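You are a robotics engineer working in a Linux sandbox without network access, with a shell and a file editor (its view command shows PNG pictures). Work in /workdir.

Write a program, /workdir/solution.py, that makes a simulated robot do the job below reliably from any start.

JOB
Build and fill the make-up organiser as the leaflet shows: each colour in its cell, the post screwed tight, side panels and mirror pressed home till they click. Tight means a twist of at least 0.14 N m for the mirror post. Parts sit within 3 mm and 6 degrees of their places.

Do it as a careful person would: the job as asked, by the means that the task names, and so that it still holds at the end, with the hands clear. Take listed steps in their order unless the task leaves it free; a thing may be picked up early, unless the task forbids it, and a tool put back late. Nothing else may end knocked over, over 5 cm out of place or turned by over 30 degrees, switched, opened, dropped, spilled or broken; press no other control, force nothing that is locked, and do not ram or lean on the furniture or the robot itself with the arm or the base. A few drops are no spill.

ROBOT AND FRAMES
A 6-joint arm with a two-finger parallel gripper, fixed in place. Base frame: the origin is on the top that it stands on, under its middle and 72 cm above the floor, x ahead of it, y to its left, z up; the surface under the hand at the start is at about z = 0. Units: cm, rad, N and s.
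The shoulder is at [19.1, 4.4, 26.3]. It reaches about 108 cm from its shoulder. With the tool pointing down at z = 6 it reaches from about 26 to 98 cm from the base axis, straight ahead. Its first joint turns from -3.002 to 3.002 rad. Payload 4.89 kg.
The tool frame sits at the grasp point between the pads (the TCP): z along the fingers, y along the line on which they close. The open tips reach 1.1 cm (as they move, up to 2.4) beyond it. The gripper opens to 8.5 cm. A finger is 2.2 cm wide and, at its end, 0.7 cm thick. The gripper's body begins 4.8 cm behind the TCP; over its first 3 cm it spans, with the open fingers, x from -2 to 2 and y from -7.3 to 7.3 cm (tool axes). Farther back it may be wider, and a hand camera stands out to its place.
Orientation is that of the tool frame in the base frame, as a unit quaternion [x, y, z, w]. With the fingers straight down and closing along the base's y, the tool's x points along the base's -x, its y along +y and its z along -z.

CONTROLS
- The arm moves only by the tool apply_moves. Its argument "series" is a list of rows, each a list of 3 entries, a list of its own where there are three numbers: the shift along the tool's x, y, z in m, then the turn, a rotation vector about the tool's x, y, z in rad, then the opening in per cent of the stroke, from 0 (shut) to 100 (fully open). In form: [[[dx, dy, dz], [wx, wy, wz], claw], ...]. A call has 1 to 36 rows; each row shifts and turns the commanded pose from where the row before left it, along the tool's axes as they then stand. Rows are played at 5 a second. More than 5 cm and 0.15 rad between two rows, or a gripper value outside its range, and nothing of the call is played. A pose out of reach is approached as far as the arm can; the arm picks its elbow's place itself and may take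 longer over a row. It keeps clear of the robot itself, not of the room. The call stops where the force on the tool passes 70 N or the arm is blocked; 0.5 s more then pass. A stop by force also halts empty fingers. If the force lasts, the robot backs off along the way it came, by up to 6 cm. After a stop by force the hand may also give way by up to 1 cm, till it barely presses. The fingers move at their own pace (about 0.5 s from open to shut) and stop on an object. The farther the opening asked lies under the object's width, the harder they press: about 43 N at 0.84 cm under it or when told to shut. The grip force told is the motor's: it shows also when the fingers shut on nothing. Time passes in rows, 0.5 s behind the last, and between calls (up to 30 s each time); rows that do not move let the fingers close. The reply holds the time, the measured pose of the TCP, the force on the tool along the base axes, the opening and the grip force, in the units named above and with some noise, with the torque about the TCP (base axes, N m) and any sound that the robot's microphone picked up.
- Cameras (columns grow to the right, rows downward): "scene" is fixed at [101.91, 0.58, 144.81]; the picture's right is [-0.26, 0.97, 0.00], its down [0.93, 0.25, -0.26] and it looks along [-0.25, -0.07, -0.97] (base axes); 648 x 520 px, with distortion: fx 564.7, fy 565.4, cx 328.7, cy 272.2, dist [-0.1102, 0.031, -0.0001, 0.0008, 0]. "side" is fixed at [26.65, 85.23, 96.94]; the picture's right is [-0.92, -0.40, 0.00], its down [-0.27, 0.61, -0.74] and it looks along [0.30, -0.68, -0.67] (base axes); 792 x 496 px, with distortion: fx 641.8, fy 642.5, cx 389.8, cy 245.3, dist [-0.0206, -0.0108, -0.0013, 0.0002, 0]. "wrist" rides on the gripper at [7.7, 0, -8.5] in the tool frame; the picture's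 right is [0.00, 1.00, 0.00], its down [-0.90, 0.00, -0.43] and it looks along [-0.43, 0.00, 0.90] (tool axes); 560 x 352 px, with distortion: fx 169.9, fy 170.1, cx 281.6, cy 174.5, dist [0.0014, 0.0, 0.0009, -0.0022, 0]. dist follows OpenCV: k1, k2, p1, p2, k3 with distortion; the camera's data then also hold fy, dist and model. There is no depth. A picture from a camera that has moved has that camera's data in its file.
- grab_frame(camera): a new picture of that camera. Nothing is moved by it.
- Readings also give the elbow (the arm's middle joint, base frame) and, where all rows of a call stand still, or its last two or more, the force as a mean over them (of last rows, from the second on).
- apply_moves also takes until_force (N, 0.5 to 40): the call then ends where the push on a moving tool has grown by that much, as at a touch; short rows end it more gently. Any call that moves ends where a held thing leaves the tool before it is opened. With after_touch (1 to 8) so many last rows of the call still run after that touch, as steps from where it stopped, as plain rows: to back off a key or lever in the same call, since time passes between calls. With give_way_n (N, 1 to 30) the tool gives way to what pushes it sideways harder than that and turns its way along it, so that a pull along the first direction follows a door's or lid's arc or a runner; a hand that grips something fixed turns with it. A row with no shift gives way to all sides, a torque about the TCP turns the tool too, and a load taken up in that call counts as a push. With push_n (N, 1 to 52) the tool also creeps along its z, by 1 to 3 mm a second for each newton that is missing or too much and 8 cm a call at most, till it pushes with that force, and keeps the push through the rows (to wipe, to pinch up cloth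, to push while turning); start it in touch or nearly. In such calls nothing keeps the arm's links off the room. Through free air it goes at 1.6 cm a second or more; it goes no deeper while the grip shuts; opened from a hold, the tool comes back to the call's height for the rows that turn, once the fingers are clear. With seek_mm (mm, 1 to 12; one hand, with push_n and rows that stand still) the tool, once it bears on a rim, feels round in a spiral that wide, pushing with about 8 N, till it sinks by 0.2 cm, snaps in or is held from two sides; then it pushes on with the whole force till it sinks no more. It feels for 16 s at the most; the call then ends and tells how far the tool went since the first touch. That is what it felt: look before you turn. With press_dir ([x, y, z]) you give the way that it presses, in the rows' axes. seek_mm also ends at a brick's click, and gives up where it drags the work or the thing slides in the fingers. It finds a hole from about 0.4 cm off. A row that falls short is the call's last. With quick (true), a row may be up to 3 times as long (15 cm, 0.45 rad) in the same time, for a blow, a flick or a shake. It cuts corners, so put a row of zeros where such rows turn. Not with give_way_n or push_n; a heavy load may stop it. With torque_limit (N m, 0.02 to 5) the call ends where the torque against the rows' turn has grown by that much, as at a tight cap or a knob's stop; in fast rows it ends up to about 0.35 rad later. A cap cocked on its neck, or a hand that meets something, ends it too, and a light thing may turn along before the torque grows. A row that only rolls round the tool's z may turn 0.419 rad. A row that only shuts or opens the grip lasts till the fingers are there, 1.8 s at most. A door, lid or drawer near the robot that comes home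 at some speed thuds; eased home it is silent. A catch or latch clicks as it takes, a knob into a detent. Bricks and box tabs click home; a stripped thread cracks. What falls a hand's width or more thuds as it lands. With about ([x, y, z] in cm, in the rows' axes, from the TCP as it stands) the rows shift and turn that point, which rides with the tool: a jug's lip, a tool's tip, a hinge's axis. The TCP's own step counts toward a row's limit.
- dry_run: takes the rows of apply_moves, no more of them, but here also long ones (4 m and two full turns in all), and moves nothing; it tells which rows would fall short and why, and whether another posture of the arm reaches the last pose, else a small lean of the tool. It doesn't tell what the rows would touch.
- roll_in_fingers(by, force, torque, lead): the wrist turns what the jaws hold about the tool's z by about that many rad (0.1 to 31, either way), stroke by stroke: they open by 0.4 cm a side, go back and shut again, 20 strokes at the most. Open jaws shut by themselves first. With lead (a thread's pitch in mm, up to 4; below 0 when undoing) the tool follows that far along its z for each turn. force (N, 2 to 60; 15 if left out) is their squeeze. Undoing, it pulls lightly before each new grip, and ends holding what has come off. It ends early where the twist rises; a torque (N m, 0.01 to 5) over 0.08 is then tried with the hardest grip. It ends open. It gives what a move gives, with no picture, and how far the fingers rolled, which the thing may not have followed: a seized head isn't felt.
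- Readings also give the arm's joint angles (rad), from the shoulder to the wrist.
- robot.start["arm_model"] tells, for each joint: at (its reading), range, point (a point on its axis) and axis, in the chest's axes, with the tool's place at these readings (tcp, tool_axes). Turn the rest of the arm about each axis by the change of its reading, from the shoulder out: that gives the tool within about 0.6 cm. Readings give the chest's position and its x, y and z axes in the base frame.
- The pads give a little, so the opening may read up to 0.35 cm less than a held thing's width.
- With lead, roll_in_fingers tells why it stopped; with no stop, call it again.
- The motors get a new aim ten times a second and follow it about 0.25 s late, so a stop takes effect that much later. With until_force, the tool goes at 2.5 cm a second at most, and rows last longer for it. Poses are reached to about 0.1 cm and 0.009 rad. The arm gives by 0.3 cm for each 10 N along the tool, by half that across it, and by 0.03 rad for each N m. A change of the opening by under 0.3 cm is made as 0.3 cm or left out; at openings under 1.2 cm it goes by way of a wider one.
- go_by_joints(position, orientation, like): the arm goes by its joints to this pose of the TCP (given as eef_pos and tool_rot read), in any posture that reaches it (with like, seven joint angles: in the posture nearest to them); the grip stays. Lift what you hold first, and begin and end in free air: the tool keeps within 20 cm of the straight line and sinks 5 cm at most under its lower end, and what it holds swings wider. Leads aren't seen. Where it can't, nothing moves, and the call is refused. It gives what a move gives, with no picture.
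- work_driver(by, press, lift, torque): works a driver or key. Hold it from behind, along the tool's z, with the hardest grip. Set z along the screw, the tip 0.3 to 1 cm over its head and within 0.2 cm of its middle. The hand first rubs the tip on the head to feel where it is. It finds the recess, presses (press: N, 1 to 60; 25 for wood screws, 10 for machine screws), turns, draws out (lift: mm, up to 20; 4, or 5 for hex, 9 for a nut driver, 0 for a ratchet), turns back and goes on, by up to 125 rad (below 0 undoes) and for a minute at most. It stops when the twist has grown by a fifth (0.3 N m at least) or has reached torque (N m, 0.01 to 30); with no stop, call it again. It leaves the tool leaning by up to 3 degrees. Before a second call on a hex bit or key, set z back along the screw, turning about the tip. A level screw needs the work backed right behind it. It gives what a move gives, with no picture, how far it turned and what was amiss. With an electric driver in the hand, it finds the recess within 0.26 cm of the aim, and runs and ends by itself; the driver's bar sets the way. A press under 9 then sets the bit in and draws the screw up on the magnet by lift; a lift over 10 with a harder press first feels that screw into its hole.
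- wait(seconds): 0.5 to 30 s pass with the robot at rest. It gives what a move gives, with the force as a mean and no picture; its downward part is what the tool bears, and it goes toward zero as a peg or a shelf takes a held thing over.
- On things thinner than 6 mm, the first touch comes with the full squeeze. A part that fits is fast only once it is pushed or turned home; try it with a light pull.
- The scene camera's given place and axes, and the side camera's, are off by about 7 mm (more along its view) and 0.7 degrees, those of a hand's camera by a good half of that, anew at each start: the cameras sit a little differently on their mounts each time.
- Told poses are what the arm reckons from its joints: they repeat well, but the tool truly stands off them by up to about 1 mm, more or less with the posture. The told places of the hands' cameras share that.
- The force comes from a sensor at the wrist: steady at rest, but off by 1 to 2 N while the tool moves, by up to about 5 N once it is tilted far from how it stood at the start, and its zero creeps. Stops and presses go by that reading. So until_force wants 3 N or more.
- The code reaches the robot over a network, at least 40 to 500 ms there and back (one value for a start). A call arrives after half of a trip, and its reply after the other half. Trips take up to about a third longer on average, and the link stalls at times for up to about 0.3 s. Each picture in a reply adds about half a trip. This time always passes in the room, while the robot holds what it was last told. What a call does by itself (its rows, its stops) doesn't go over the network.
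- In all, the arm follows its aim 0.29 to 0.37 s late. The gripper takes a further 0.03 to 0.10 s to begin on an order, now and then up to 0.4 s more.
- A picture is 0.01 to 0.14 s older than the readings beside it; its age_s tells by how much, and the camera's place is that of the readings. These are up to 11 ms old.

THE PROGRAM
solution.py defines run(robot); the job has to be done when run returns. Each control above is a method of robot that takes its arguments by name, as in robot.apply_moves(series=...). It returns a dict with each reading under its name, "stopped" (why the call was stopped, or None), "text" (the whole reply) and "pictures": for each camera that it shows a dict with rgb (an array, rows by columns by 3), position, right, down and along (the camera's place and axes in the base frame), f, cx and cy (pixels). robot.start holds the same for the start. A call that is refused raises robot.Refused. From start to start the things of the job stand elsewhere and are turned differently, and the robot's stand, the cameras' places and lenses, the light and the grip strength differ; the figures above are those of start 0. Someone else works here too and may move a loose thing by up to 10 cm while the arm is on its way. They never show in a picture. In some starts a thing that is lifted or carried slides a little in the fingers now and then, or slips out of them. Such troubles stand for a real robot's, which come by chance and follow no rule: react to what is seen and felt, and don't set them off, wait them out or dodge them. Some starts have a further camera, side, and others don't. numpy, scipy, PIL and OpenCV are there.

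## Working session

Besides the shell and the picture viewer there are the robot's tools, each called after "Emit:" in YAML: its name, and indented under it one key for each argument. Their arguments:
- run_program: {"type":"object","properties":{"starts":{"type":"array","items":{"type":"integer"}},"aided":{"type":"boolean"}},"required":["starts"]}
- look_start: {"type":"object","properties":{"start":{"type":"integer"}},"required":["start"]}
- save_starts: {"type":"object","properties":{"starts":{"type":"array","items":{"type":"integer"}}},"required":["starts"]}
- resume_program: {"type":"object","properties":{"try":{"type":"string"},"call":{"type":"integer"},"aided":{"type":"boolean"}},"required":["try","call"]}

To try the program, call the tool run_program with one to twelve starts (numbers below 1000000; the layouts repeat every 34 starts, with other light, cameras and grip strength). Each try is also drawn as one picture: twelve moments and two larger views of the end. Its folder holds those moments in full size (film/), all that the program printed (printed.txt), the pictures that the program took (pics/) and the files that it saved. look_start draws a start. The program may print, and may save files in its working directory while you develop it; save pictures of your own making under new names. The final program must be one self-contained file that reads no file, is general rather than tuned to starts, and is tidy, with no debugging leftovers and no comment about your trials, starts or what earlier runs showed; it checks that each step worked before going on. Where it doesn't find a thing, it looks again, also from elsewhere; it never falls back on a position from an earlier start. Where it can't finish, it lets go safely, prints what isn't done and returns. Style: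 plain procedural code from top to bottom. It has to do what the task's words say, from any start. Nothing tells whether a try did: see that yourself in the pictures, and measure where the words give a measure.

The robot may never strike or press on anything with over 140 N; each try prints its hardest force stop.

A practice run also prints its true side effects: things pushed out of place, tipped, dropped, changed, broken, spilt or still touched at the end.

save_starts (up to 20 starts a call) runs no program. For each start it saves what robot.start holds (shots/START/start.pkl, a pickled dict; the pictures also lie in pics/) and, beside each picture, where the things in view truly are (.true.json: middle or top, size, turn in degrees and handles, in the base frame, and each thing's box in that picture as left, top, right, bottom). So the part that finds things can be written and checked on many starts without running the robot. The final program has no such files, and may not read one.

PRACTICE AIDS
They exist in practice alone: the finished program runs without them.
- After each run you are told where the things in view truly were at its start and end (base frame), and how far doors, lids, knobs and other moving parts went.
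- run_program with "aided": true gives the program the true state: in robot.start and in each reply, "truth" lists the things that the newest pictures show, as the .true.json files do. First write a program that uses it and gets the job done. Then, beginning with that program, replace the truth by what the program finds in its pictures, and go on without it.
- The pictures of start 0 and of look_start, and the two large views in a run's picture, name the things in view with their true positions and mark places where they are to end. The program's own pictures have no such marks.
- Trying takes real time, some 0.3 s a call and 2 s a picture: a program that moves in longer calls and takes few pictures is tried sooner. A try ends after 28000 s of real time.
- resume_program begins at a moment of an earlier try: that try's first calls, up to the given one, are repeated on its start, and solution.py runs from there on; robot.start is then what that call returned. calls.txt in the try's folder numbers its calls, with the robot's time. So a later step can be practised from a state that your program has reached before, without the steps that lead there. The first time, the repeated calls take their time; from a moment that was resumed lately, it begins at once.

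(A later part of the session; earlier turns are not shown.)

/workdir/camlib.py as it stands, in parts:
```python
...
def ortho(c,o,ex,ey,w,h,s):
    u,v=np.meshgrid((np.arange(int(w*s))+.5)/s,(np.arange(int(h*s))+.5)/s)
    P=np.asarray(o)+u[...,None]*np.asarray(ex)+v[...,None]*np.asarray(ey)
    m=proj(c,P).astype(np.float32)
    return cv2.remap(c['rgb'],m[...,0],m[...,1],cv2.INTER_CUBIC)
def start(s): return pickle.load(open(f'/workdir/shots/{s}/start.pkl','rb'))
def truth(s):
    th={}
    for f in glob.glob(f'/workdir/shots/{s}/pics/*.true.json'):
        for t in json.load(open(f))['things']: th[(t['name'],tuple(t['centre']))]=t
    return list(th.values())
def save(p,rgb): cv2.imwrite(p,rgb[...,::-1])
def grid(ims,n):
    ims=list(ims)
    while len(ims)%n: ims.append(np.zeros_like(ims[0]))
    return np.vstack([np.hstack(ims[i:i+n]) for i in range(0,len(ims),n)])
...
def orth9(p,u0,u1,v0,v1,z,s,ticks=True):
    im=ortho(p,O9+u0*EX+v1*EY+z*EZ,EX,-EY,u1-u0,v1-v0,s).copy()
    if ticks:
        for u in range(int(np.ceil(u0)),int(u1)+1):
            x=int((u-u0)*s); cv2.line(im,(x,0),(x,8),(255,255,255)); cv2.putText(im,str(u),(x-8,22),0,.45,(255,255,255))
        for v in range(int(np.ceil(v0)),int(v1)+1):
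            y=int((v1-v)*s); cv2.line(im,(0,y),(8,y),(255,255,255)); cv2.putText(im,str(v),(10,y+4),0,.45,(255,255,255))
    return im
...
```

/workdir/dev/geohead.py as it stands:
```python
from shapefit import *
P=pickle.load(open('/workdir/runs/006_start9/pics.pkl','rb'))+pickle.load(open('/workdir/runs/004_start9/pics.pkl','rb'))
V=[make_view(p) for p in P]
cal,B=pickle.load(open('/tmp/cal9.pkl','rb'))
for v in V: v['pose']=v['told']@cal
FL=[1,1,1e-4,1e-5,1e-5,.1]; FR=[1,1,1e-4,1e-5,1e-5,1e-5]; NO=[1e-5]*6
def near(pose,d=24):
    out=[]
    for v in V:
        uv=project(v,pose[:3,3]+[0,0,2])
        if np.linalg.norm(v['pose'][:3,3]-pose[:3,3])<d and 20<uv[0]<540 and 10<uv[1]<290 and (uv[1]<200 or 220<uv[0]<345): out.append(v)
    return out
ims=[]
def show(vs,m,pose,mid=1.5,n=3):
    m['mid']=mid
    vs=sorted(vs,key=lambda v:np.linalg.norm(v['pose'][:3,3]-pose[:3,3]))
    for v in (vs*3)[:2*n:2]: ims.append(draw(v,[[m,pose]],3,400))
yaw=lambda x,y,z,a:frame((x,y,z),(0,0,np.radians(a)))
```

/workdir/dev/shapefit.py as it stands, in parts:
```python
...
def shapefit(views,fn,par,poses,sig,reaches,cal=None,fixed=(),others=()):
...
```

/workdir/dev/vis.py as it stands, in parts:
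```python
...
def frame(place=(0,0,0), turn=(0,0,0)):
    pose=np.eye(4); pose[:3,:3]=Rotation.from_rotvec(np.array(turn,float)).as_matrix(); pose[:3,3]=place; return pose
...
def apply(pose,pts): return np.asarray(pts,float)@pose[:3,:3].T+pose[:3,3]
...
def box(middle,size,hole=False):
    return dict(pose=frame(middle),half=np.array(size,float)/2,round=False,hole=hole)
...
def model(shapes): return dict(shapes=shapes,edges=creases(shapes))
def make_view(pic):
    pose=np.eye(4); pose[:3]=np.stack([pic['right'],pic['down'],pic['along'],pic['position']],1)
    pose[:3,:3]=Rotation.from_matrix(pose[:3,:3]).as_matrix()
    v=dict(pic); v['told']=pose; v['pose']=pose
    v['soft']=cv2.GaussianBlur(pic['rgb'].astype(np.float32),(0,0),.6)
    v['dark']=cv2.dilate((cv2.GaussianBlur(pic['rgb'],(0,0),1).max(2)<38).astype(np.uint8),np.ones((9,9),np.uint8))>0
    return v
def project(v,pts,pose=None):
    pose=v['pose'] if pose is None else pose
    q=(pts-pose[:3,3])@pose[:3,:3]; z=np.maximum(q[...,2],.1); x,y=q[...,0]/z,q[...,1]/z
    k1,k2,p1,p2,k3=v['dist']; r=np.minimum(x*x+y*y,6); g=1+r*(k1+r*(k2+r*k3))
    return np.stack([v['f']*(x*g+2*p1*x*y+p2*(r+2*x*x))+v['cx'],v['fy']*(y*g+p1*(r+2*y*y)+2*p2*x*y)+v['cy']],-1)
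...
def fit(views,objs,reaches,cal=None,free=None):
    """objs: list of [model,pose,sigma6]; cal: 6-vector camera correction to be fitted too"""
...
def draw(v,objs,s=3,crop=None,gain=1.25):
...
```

View /tmp/a.png

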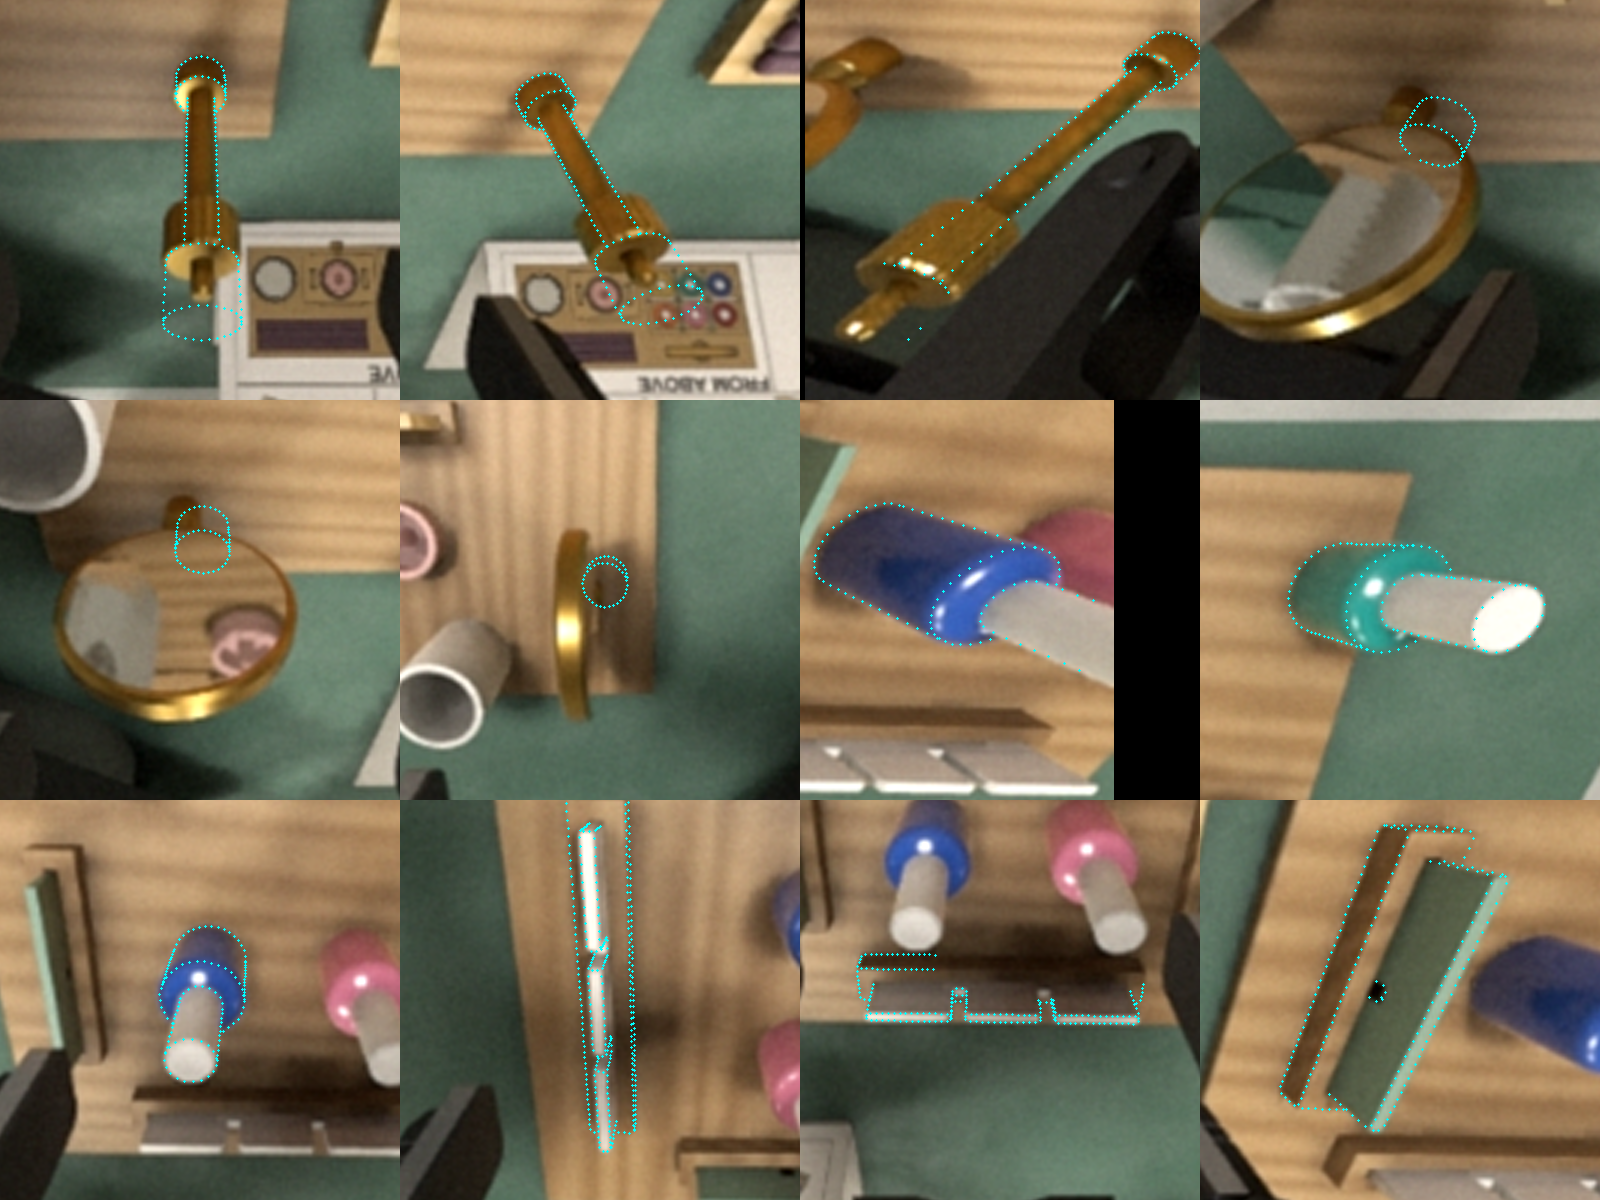

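```bash
cd /workdir/dev; cat geohead.py > geo4.py; cat >> geo4.py <<'E'
print('post')
par=dict(fd=2.1,fh=1.35,sd=1.15,k0=7.6,k1=9.5,kd=2.3,pd=.6,H=10.7); poses=[yaw(39.21,-3.15,.9,0)]; vs=near(poses[0]@frame((0,0,3)),32)+[V[48],V[50]]
m=shapefit(vs,lambda fd,fh,sd,k0,k1,kd,pd,H:[rod((0,0,fh/2),fd,fh),rod((0,0,(fh+k0)/2),sd,k0-fh),rod((0,0,(k0+k1)/2),kd,k1-k0),rod((0,0,(k1+H)/2),pd,H-k1)],par,poses,FR,[3,2,2,2,1.5,1.5]); m['mid']=7
print(apply(inv(B),poses[0][:3,3]))
for i in (29,30,48): ims.append(draw(V[i],[[m,poses[0]]],3,400))
print('mirror')
par=dict(sd=1.6,sh=1.8,D=9,cz=6.3,t=.9,g=8.2); poses=[B@yaw(35.5,7.5,.9,0)]; vs=[V[i] for i in (23,24,26,28,29,30,38+17,38+16,21)]
m=shapefit(vs,lambda sd,sh,D,cz,t,g:[rod((0,0,sh/2),sd,sh),rod((0,0,cz),D,t,turn=(np.pi/2,0,0)),rod((0,-t/2+.02,cz),g,.06,True,turn=(np.pi/2,0,0))],par,poses,FL,[6,5,4,3,2,2,2,1.5,1.5]); m['mid']=5
print(inv(B)@poses[0])
for i in (29,30,24,28,55): ims.append(draw(V[i],[[m,poses[0]]],3,400))
print('left board')
par=dict(L=23.5,W=27,H=.9); poses=[yaw(84.0,-32.0,0,133.3)]; vs=[V[i] for i in (15,16,17,31,32,49,51,52,48)]
m=shapefit(vs,lambda L,W,H:[box((0,0,H/2),(L,W,H))],par,poses,FL,[10,10,8,6,4,3,2,2,1.5,1.5]); m['mid']=0
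for q in [(75.036,-40.675,.9),(86.346,-41.696,.9),(74.653,-29.351,.9),(82.534,-37.715,.9),(78.437,-33.361,.9),(90.291,-26.25,.9)]: print(apply(inv(poses[0]),q))
for i in (32,17): ims.append(draw(V[i],[[m,poses[0]]],1,400))
print('right board')
par=dict(L=23.5,W=27,H=.9); poses=[B@yaw(30,-3,0,0)]; vs=[V[i] for i in (21,22,23,24,25,26,27,28,29,30,53,54,55,48)]
m=shapefit(vs,lambda L,W,H:[box((0,0,H/2),(L,W,H))],par,poses,FL,[10,10,8,6,4,3,2,2,1.5,1.5]); m['mid']=0
print(inv(B)@poses[0])
for q in [(46.627,3.543,.9),(43.08,7.07,.9),(39.059,11.119,.9),(39.209,-3.152,.9)]: print(apply(inv(poses[0]),q))
for i in (28,24): ims.append(draw(V[i],[[m,poses[0]]],1,400))
save('/tmp/a.png',grid(ims,4))
from camlib import start,truth,orth9
save('/tmp/b.png',orth9(start(5)['pictures']['scene'],16,48,-22,14,1.7,25))
E
time python3 geo4.py
```

```text
post
median 0.264 fd=2.133(0.009) fh=1.338(0.013) sd=1.142(0.007) k0=7.677(0.009) k1=9.489(0.006) kd=2.370(0.010) pd=0.507(0.015) H=10.685(0.010)
  pose [39.209 -3.153  0.9  ] [-0.  0.  0.]
[22.036  7.488  0.93 ]
mirror
median 0.356 sd=1.623(0.021) sh=2.598(0.043) D=9.080(0.012) cz=6.535(0.007) t=0.989(0.010) g=8.266(0.010)
  pose [29.738  6.45   0.869] [134.793   0.003  -0.075]
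[[ 1.     0.003 -0.    35.523]
 [-0.003  1.    -0.     7.397]
 [ 0.     0.     1.     0.9  ]
 [ 0.     0.     0.     1.   ]]
left board
median 0.275 L=23.926(0.006) W=26.607(0.014) H=0.808(0.005)
  pose [ 83.756 -32.445   0.   ] [133.439  -0.     -0.   ]
[ 0.02 11.99  0.9 ]
[-8.498  4.48   0.9  ]
[8.506 4.482 0.9  ]
[-2.986  4.511  0.9  ]
[2.992 4.492 0.9  ]
[ 0.005 -9.005  0.9  ]
right board
median 0.218 L=23.944(0.006) W=28.281(0.006) H=0.792(0.004)
  pose [40.404 10.073 -0.017] [134.97    0.004  -0.074]
[[ 1.     0.     0.    30.545]
 [-0.     1.    -0.    -2.706]
 [-0.     0.     1.     0.   ]
 [ 0.     0.     0.     1.   ]]
[-9.018  0.211  0.917]
[-4.016  0.228  0.917]
[1.69  0.211 0.917]
[-8.512 10.191  0.93 ]
real	0m3.267s
user	0m2.749s
sys	0m0.477s
```

View /tmp/a.png

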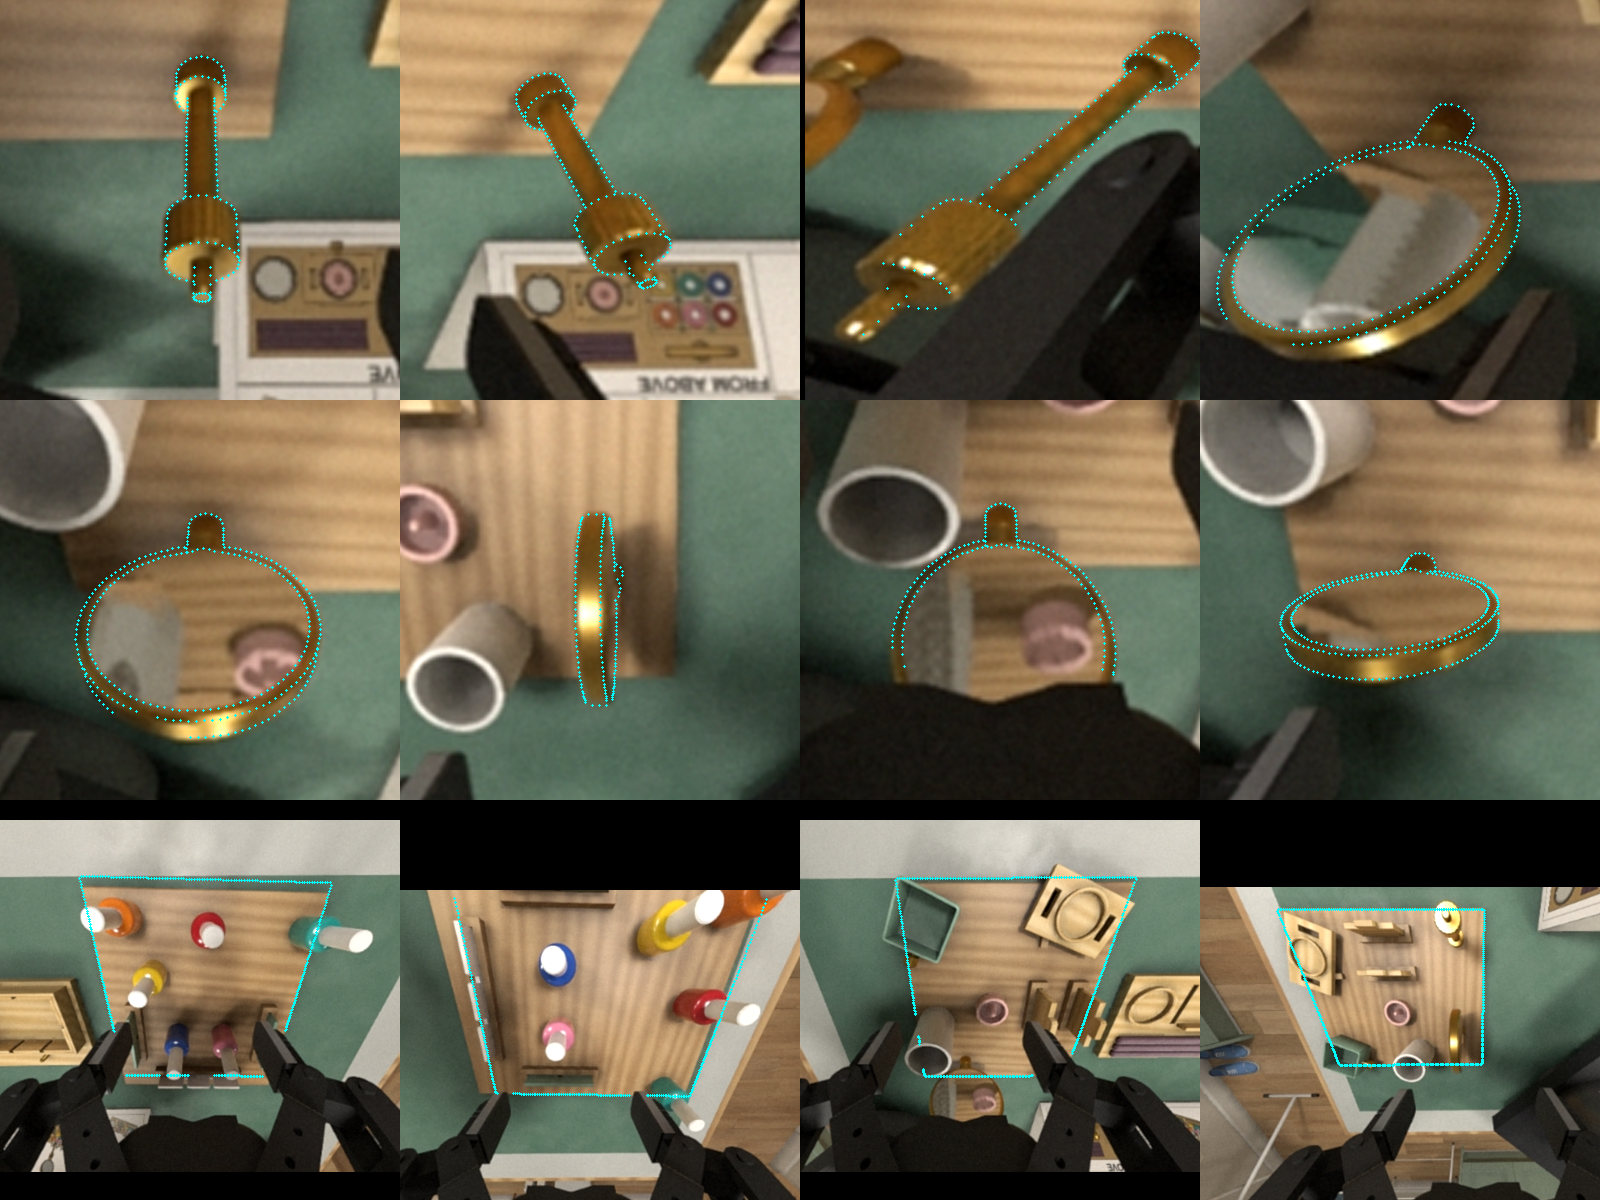

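View /tmp/b.png

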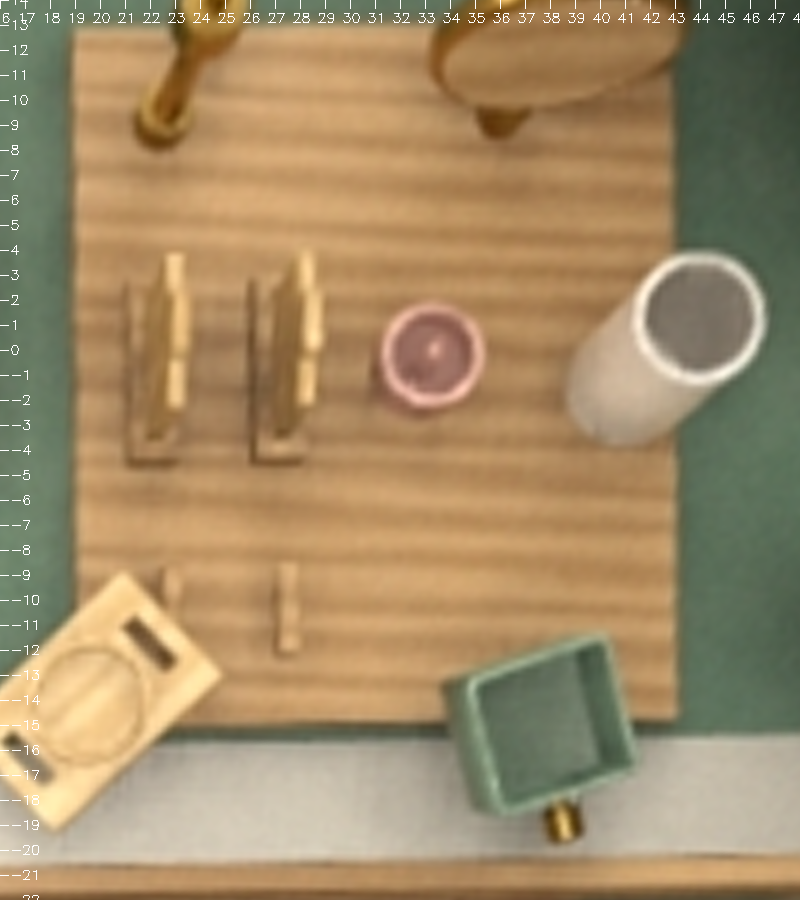

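```bash
cd /workdir/dev; cat geohead.py > geo5.py; cat >> geo5.py <<'E'
from camlib import start,zoom
def grip(w):
    h=w/2; e=-3.3+np.sqrt(5.75**2-(h-.55)**2); sh=[]
    for s in(-1,1): sh+=[box((0,s*(h+.375),e-1.875),(2.2,.75,3.75))]
    return model(sh)
for i in (33,35,37,32):
    v=V[i]; T=np.eye(4); T[:3,:3]=Rotation.from_quat(v['quat']).as_matrix(); T[:3,3]=v['eef']
    v['dark'][:]=False
    ims.append(draw(v,[[grip(v['w']),T]],3,gain=2.5)[500:,300:1380])
    print(v['w'],(inv(T)@v['told'])[:3].round(4).tolist())
save('/tmp/a.png',grid(ims,2)[:,:])
am=start(9)['arm_model']; print(am)
def fk(q):
    T=np.eye(4)
    for a,p,ax,x in zip(am['at'],am['point'],am['axis'],q):
        T=T@frame(p)@frame((0,0,0),np.array(ax)*(x-a))@frame(-np.array(p))
    T0=np.eye(4); T0[:3,:3]=np.array(am['tool_axes']).T; T0[:3,3]=am['tcp']
    return frame((0,0,26.3))@T@T0
print(np.array([fk(p['joints'])[:3,3]-p['eef'] for p in P[:33:3]]))
im=start(3)['pictures']['side']['rgb']; im2=start(9)['pictures']['side']['rgb']
save('/tmp/b.png',np.hstack([im,im2]))
E
python3 geo5.py
```

```text
0.0 [[-0.0011, -0.9032, -0.4292, 7.5956], [1.0, -0.0012, 0.0001, 0.0207], [-0.0006, -0.4292, 0.9032, -8.4316]]
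2.08 [[-0.0011, -0.9033, -0.4289, 7.5979], [1.0, -0.0009, -0.0008, 0.0035], [0.0003, -0.4289, 0.9033, -8.4523]]
6.4 [[-0.0011, -0.9034, -0.4289, 7.5838], [1.0, -0.0007, -0.0011, 0.0177], [0.0007, -0.4289, 0.9034, -8.4424]]
8.53 [[-0.0016, -0.9035, -0.4285, 7.5602], [1.0, -0.0027, 0.0019, -0.0003], [-0.0028, -0.4285, 0.9035, -8.4816]]
{'at': [-0.2351, 0.21502, 0.0, 1.83486, 2.04971, 1.56975, -0.23544], 'range': [[-2.96706, 2.96706], [-1.65806, 1.95477], [0.0, 0.0], [0.03491, 2.86234], [-1.15192, 4.76475], [-2.96706, 2.96706], [-3.05433, 3.05433]], 'point': [[6.0, 0.0, 0.0], [9.21, 13.42, 0.0], [9.21, 13.42, 0.0], [14.98, -1.43, 41.52], [48.81, -9.53, 23.45], [51.77, 2.82, 23.45], [61.5, 0.5, 13.45]], 'axis': [[0.0, 0.0, 1.0], [0.2329, 0.9725, 0.0], [0.0, 0.0, 0.0], [0.2329, 0.9725, 0.0], [-0.2329, -0.9725, 0.0], [-0.9725, 0.2329, 0.0002], [0.0, 0.001, -1.0]], 'slides': [False, False, False, False, False, False, False], 'tcp': [61.5, 0.51, -0.75], 'tool_axes': [[-1.0, -0.0003, 0.0], [-0.0003, 1.0, 0.001], [0.0, 0.001, -1.0]]}
[[-0.025  0.064 -0.07 ]
 [ 0.012  0.046 -0.005]
 [-0.02  -0.081  0.005]
 [-0.033  0.01  -0.029]
 [-0.039 -0.013 -0.016]
 [ 0.077  0.066  0.032]
 [-0.008 -0.041 -0.009]
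 [-0.021  0.048 -0.018]
 [ 0.041  0.005  0.063]
 [ 0.019 -0.002  0.052]
 [-0.016 -0.012 -0.006]]
```

View /tmp/a.png

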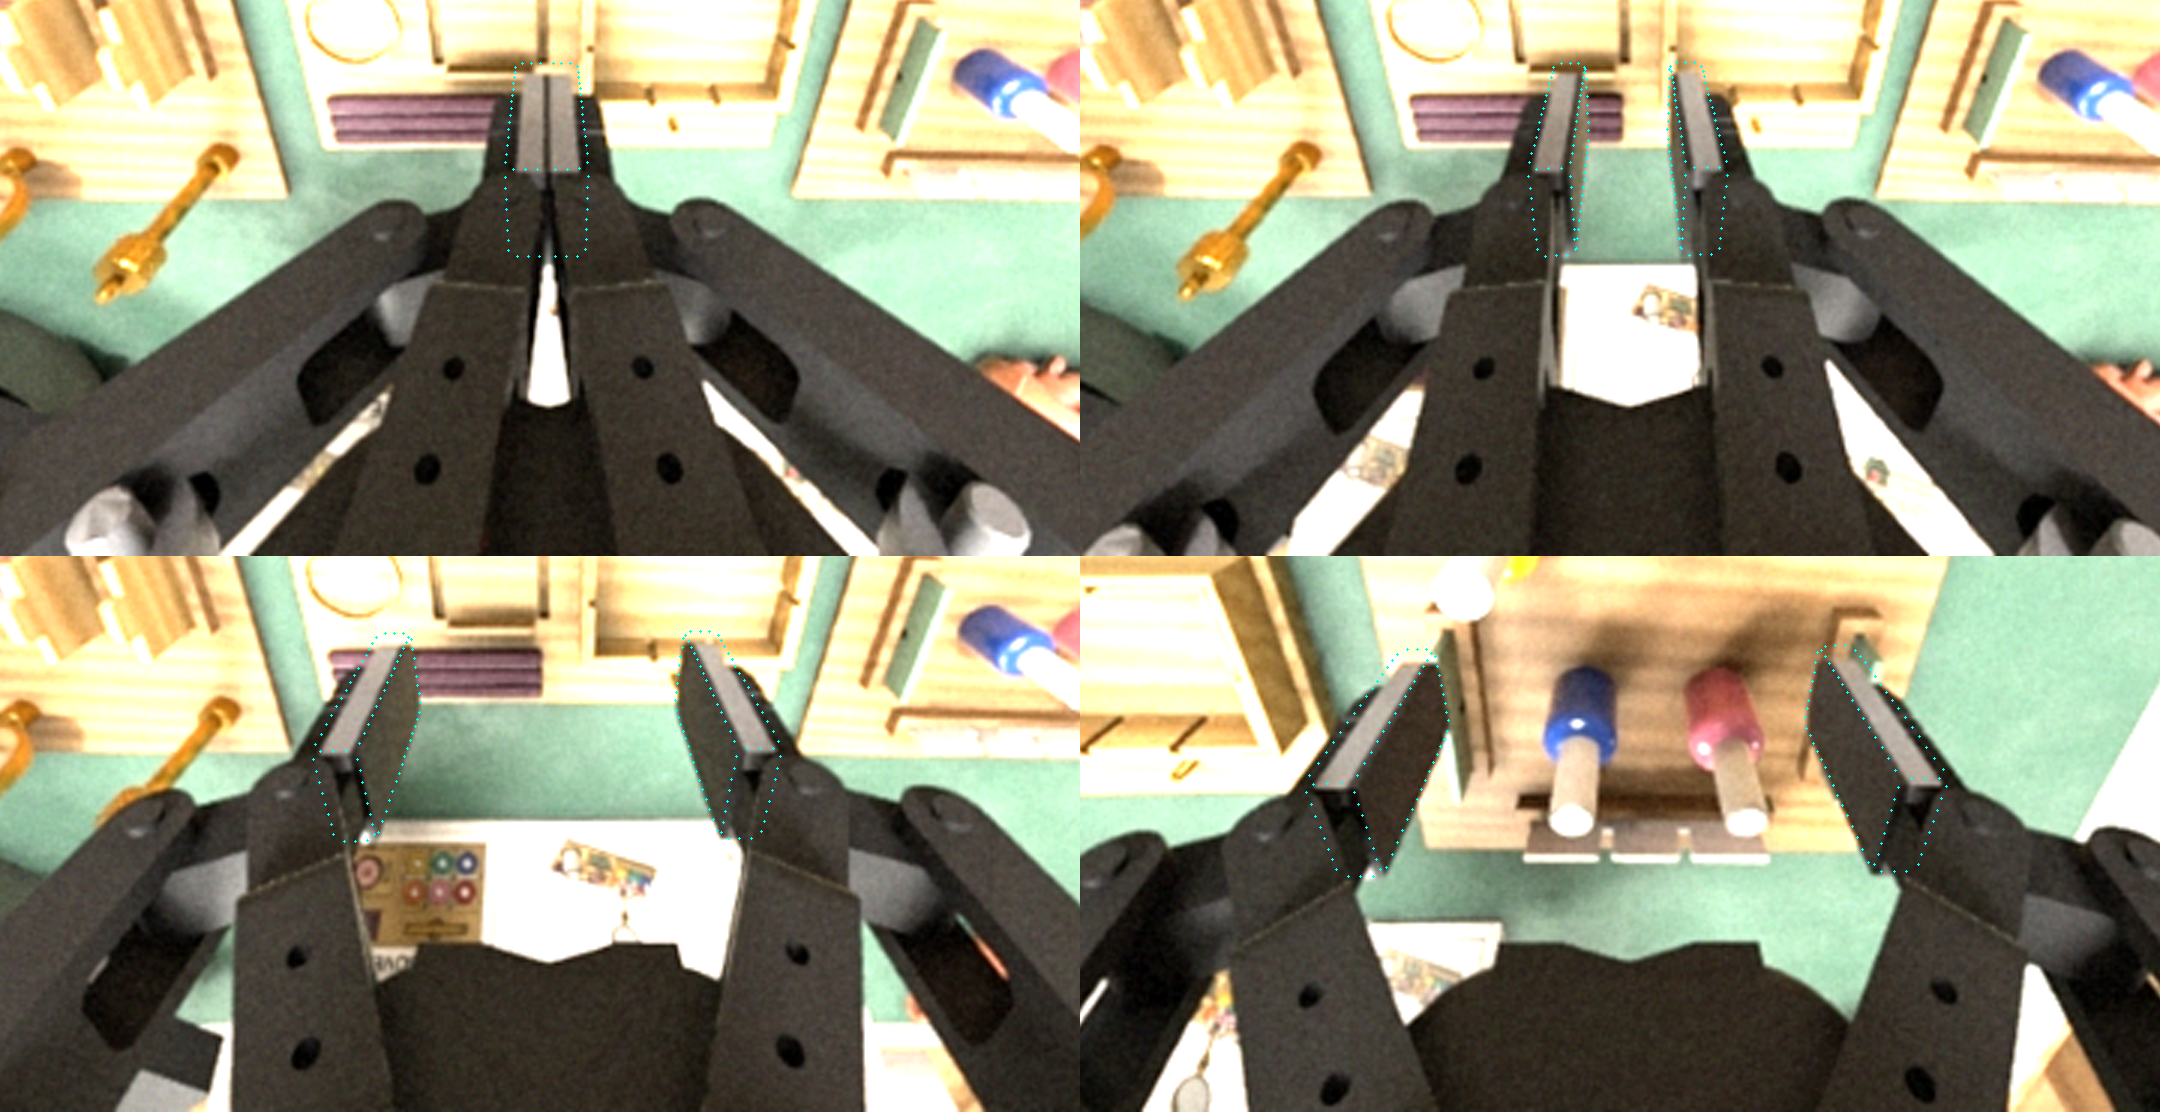

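View /workdir/runs/006_start9/film.png

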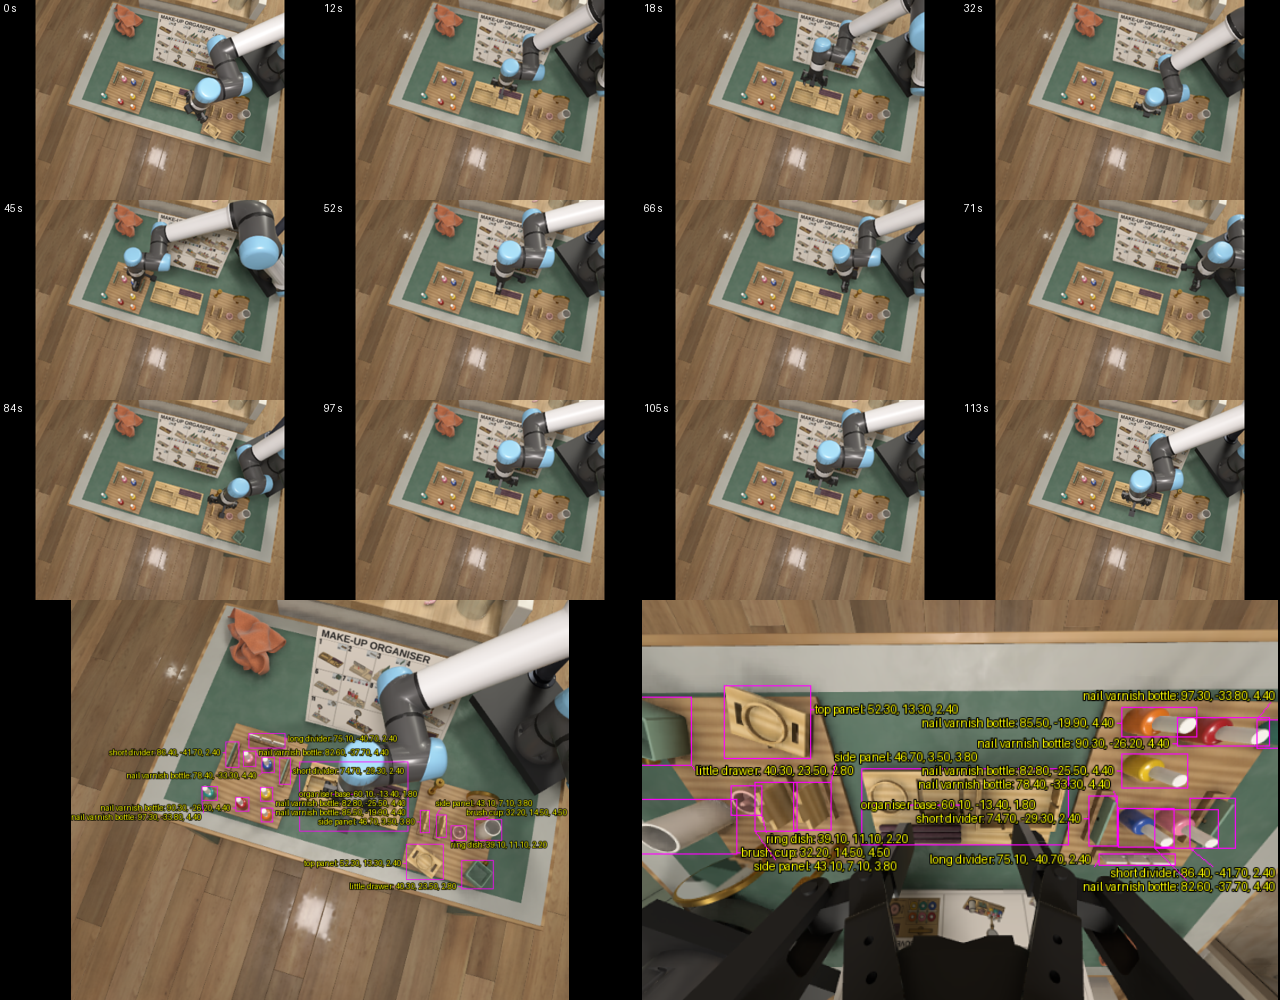

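```bash
cd /workdir/dev; cat > col1.py <<'E'
from shapefit import *
from camlib import start,truth,ortho
tx,ty=-8.1,-1.9
base=model([box((0,0,.7),(29.6,13.4,1.4)),box((tx,ty,2.5),(12.4,8.6,2.2)),box((tx,ty,2.5),(11,7.2,2.2),True),box((.2,-2.6,1.),(.7,5.9,.8),True),box((6.6,-2.6,1.),(.7,5.9,.8),True)])
ims=[]
for s in range(34):
    if s==20: continue
    d=start(s); b=[t for t in truth(s) if t['name']=='organiser base'][0]
    v=make_view(d['pictures']['scene']); v['dark'][:]=False
    o=[[base,frame(np.array(b['centre'])*[1,1,0],(0,0,np.radians(b['yaw']))),[1,1,1e-4,1e-5,1e-5,.1]]]
    fit([v],o,[12,12,8,6,4,3,2]); B=o[0][1]
    def col(p,r=2):
        uv=project(v,apply(B,p)).round().astype(int); return v['rgb'][uv[1]-r:uv[1]+r+1,uv[0]-r:uv[0]+r+1].reshape(-1,3).mean(0)
    f=lambda c:f'({np.log(c[0]/c[1]):+.2f} {np.log(c[2]/c[1]):+.2f} {c[1]:3.0f})'
    print(s,np.round(B[:2,3]-b['centre'][:2],1),'wood',f(col((3.4,-3,1.4),6)),'purple',f(col((7,4.3,2.2),4)),'mat',f(col((0,12,0),6)))
    a=np.radians(45)
    ims.append(ortho(v,apply(B,(0,19+12*np.cos(a),12*np.sin(a))),B[:3,0],-(B[:3,1]*np.cos(a)+B[:3,2]*np.sin(a)),22,13,12))
save('/tmp/a.png',grid(ims,7))
E
python3 col1.py
```

```text
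0 [-0.1  0.3] wood (+0.21 -0.46 181) purple (+0.36 -0.05  72) mat (-0.16 -0.27 115)
1 [1.5 0.8] wood (+0.24 -0.36 158) purple (+0.40 -0.01  68) mat (-0.11 -0.22 108)
2 [-0.9  1.1] wood (+0.19 -0.37 189) purple (+0.36 +0.05  71) mat (-0.18 -0.20 116)
3 [0.6 0.3] wood (+0.18 -0.41 208) purple (+0.41 -0.02  80) mat (-0.14 -0.27 134)
4 [ 0.5 -0.9] wood (+0.19 -0.41 186) purple (+0.36 +0.02  69) mat (-0.18 -0.23 117)
5 [-1.3 -0.6] wood (+0.18 -0.39 205) purple (+0.35 +0.04  79) mat (-0.18 -0.22 130)
6 [-1.8 -0.1] wood (+0.18 -0.42 179) purple (+0.34 +0.01  66) mat (-0.20 -0.24 110)
7 [-0.3  1.4] wood (+0.16 -0.33 181) purple (+0.33 +0.07  69) mat (-0.20 -0.17 116)
8 [-1.2 -0.8] wood (+0.20 -0.44 191) purple (+0.37 -0.01  72) mat (-0.07 -0.26  94)
9 [-0.3 -1.4] wood (+0.19 -0.37 190) purple (+0.05 -0.05 115) mat (-0.19 -0.20 117)
10 [0.5 1.2] wood (+0.16 -0.34 184) purple (+0.32 +0.07  70) mat (-0.21 -0.17 116)
11 [0.4 0. ] wood (+0.23 -0.41 168) purple (+0.40 +0.02  63) mat (-0.14 -0.22 102)
12 [ 0.7 -0.1] wood (+0.13 -0.32 205) purple (+0.26 +0.06  83) mat (-0.24 -0.15 127)
13 [0.6 0.4] wood (+0.21 -0.40 181) purple (+0.36 +0.03  68) mat (-0.17 -0.22 112)
14 [ 0.1 -0.6] wood (+0.10 -0.28 190) purple (+0.24 +0.12  72) mat (-0.28 -0.12 122)
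15 [-1.3 -1.1] wood (+0.17 -0.41 210) purple (+0.36 -0.02  81) mat (-0.17 -0.26 133)
16 [-0.3 -1.2] wood (+0.15 -0.36 185) purple (+0.31 +0.05  71) mat (-0.22 -0.19 113)
17 [ 0.5 -0.5] wood (+0.16 -0.39 179) purple (+0.29 +0.03  70) mat (-0.22 -0.20 117)
18 [0.7 0.4] wood (+0.19 -0.40 174) purple (+0.34 +0.06  68) mat (-0.19 -0.19 116)
19 [ 0.2 -0.2] wood (+0.19 -0.39 188) purple (+0.37 +0.04  70) mat (-0.17 -0.22 116)
21 [-0.6 -1.7] wood (+0.23 -0.40 181) purple (+0.38 -0.02  73) mat (-0.14 -0.23 112)
22 [ 0.3 -1.3] wood (+0.14 -0.40 196) purple (+0.30 +0.02  76) mat (-0.23 -0.23 123)
23 [-1.2  0. ] wood (+0.12 -0.32 223) purple (+0.34 +0.08  86) mat (-0.19 -0.17 140)
24 [ 0.5 -0.3] wood (+0.21 -0.44 177) purple (+0.37 -0.00  67) mat (-0.17 -0.25 110)
25 [ 0.4 -0.7] wood (+0.15 -0.36 204) purple (+0.30 +0.06  76) mat (-0.22 -0.18 128)
26 [-0.9  0.1] wood (+0.18 -0.37 182) purple (+0.35 +0.07  68) mat (-0.18 -0.19 114)
27 [ 1.2 -1. ] wood (+0.22 -0.44 198) purple (+0.38 -0.01  76) mat (-0.14 -0.26 120)
28 [-1.2  0.3] wood (+0.19 -0.39 178) purple (+0.34 +0.01  69) mat (-0.18 -0.21 111)
29 [-0.4 -0.8] wood (+0.24 -0.38 178) purple (+0.41 +0.03  67) mat (-0.12 -0.22 109)
30 [ 0.  -0.2] wood (+0.17 -0.38 189) purple (+0.33 -0.01  77) mat (-0.19 -0.22 119)
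31 [ 0.3 -0.2] wood (+0.18 -0.41 153) purple (+0.34 +0.02  58) mat (-0.19 -0.23  91)
32 [0.1 1. ] wood (+0.13 -0.34 204) purple (+0.30 +0.08  76) mat (-0.23 -0.17 126)
33 [-0.4 -1.9] wood (+0.17 -0.36 184) purple (+0.32 +0.07  69) mat (-0.21 -0.18 119)
```

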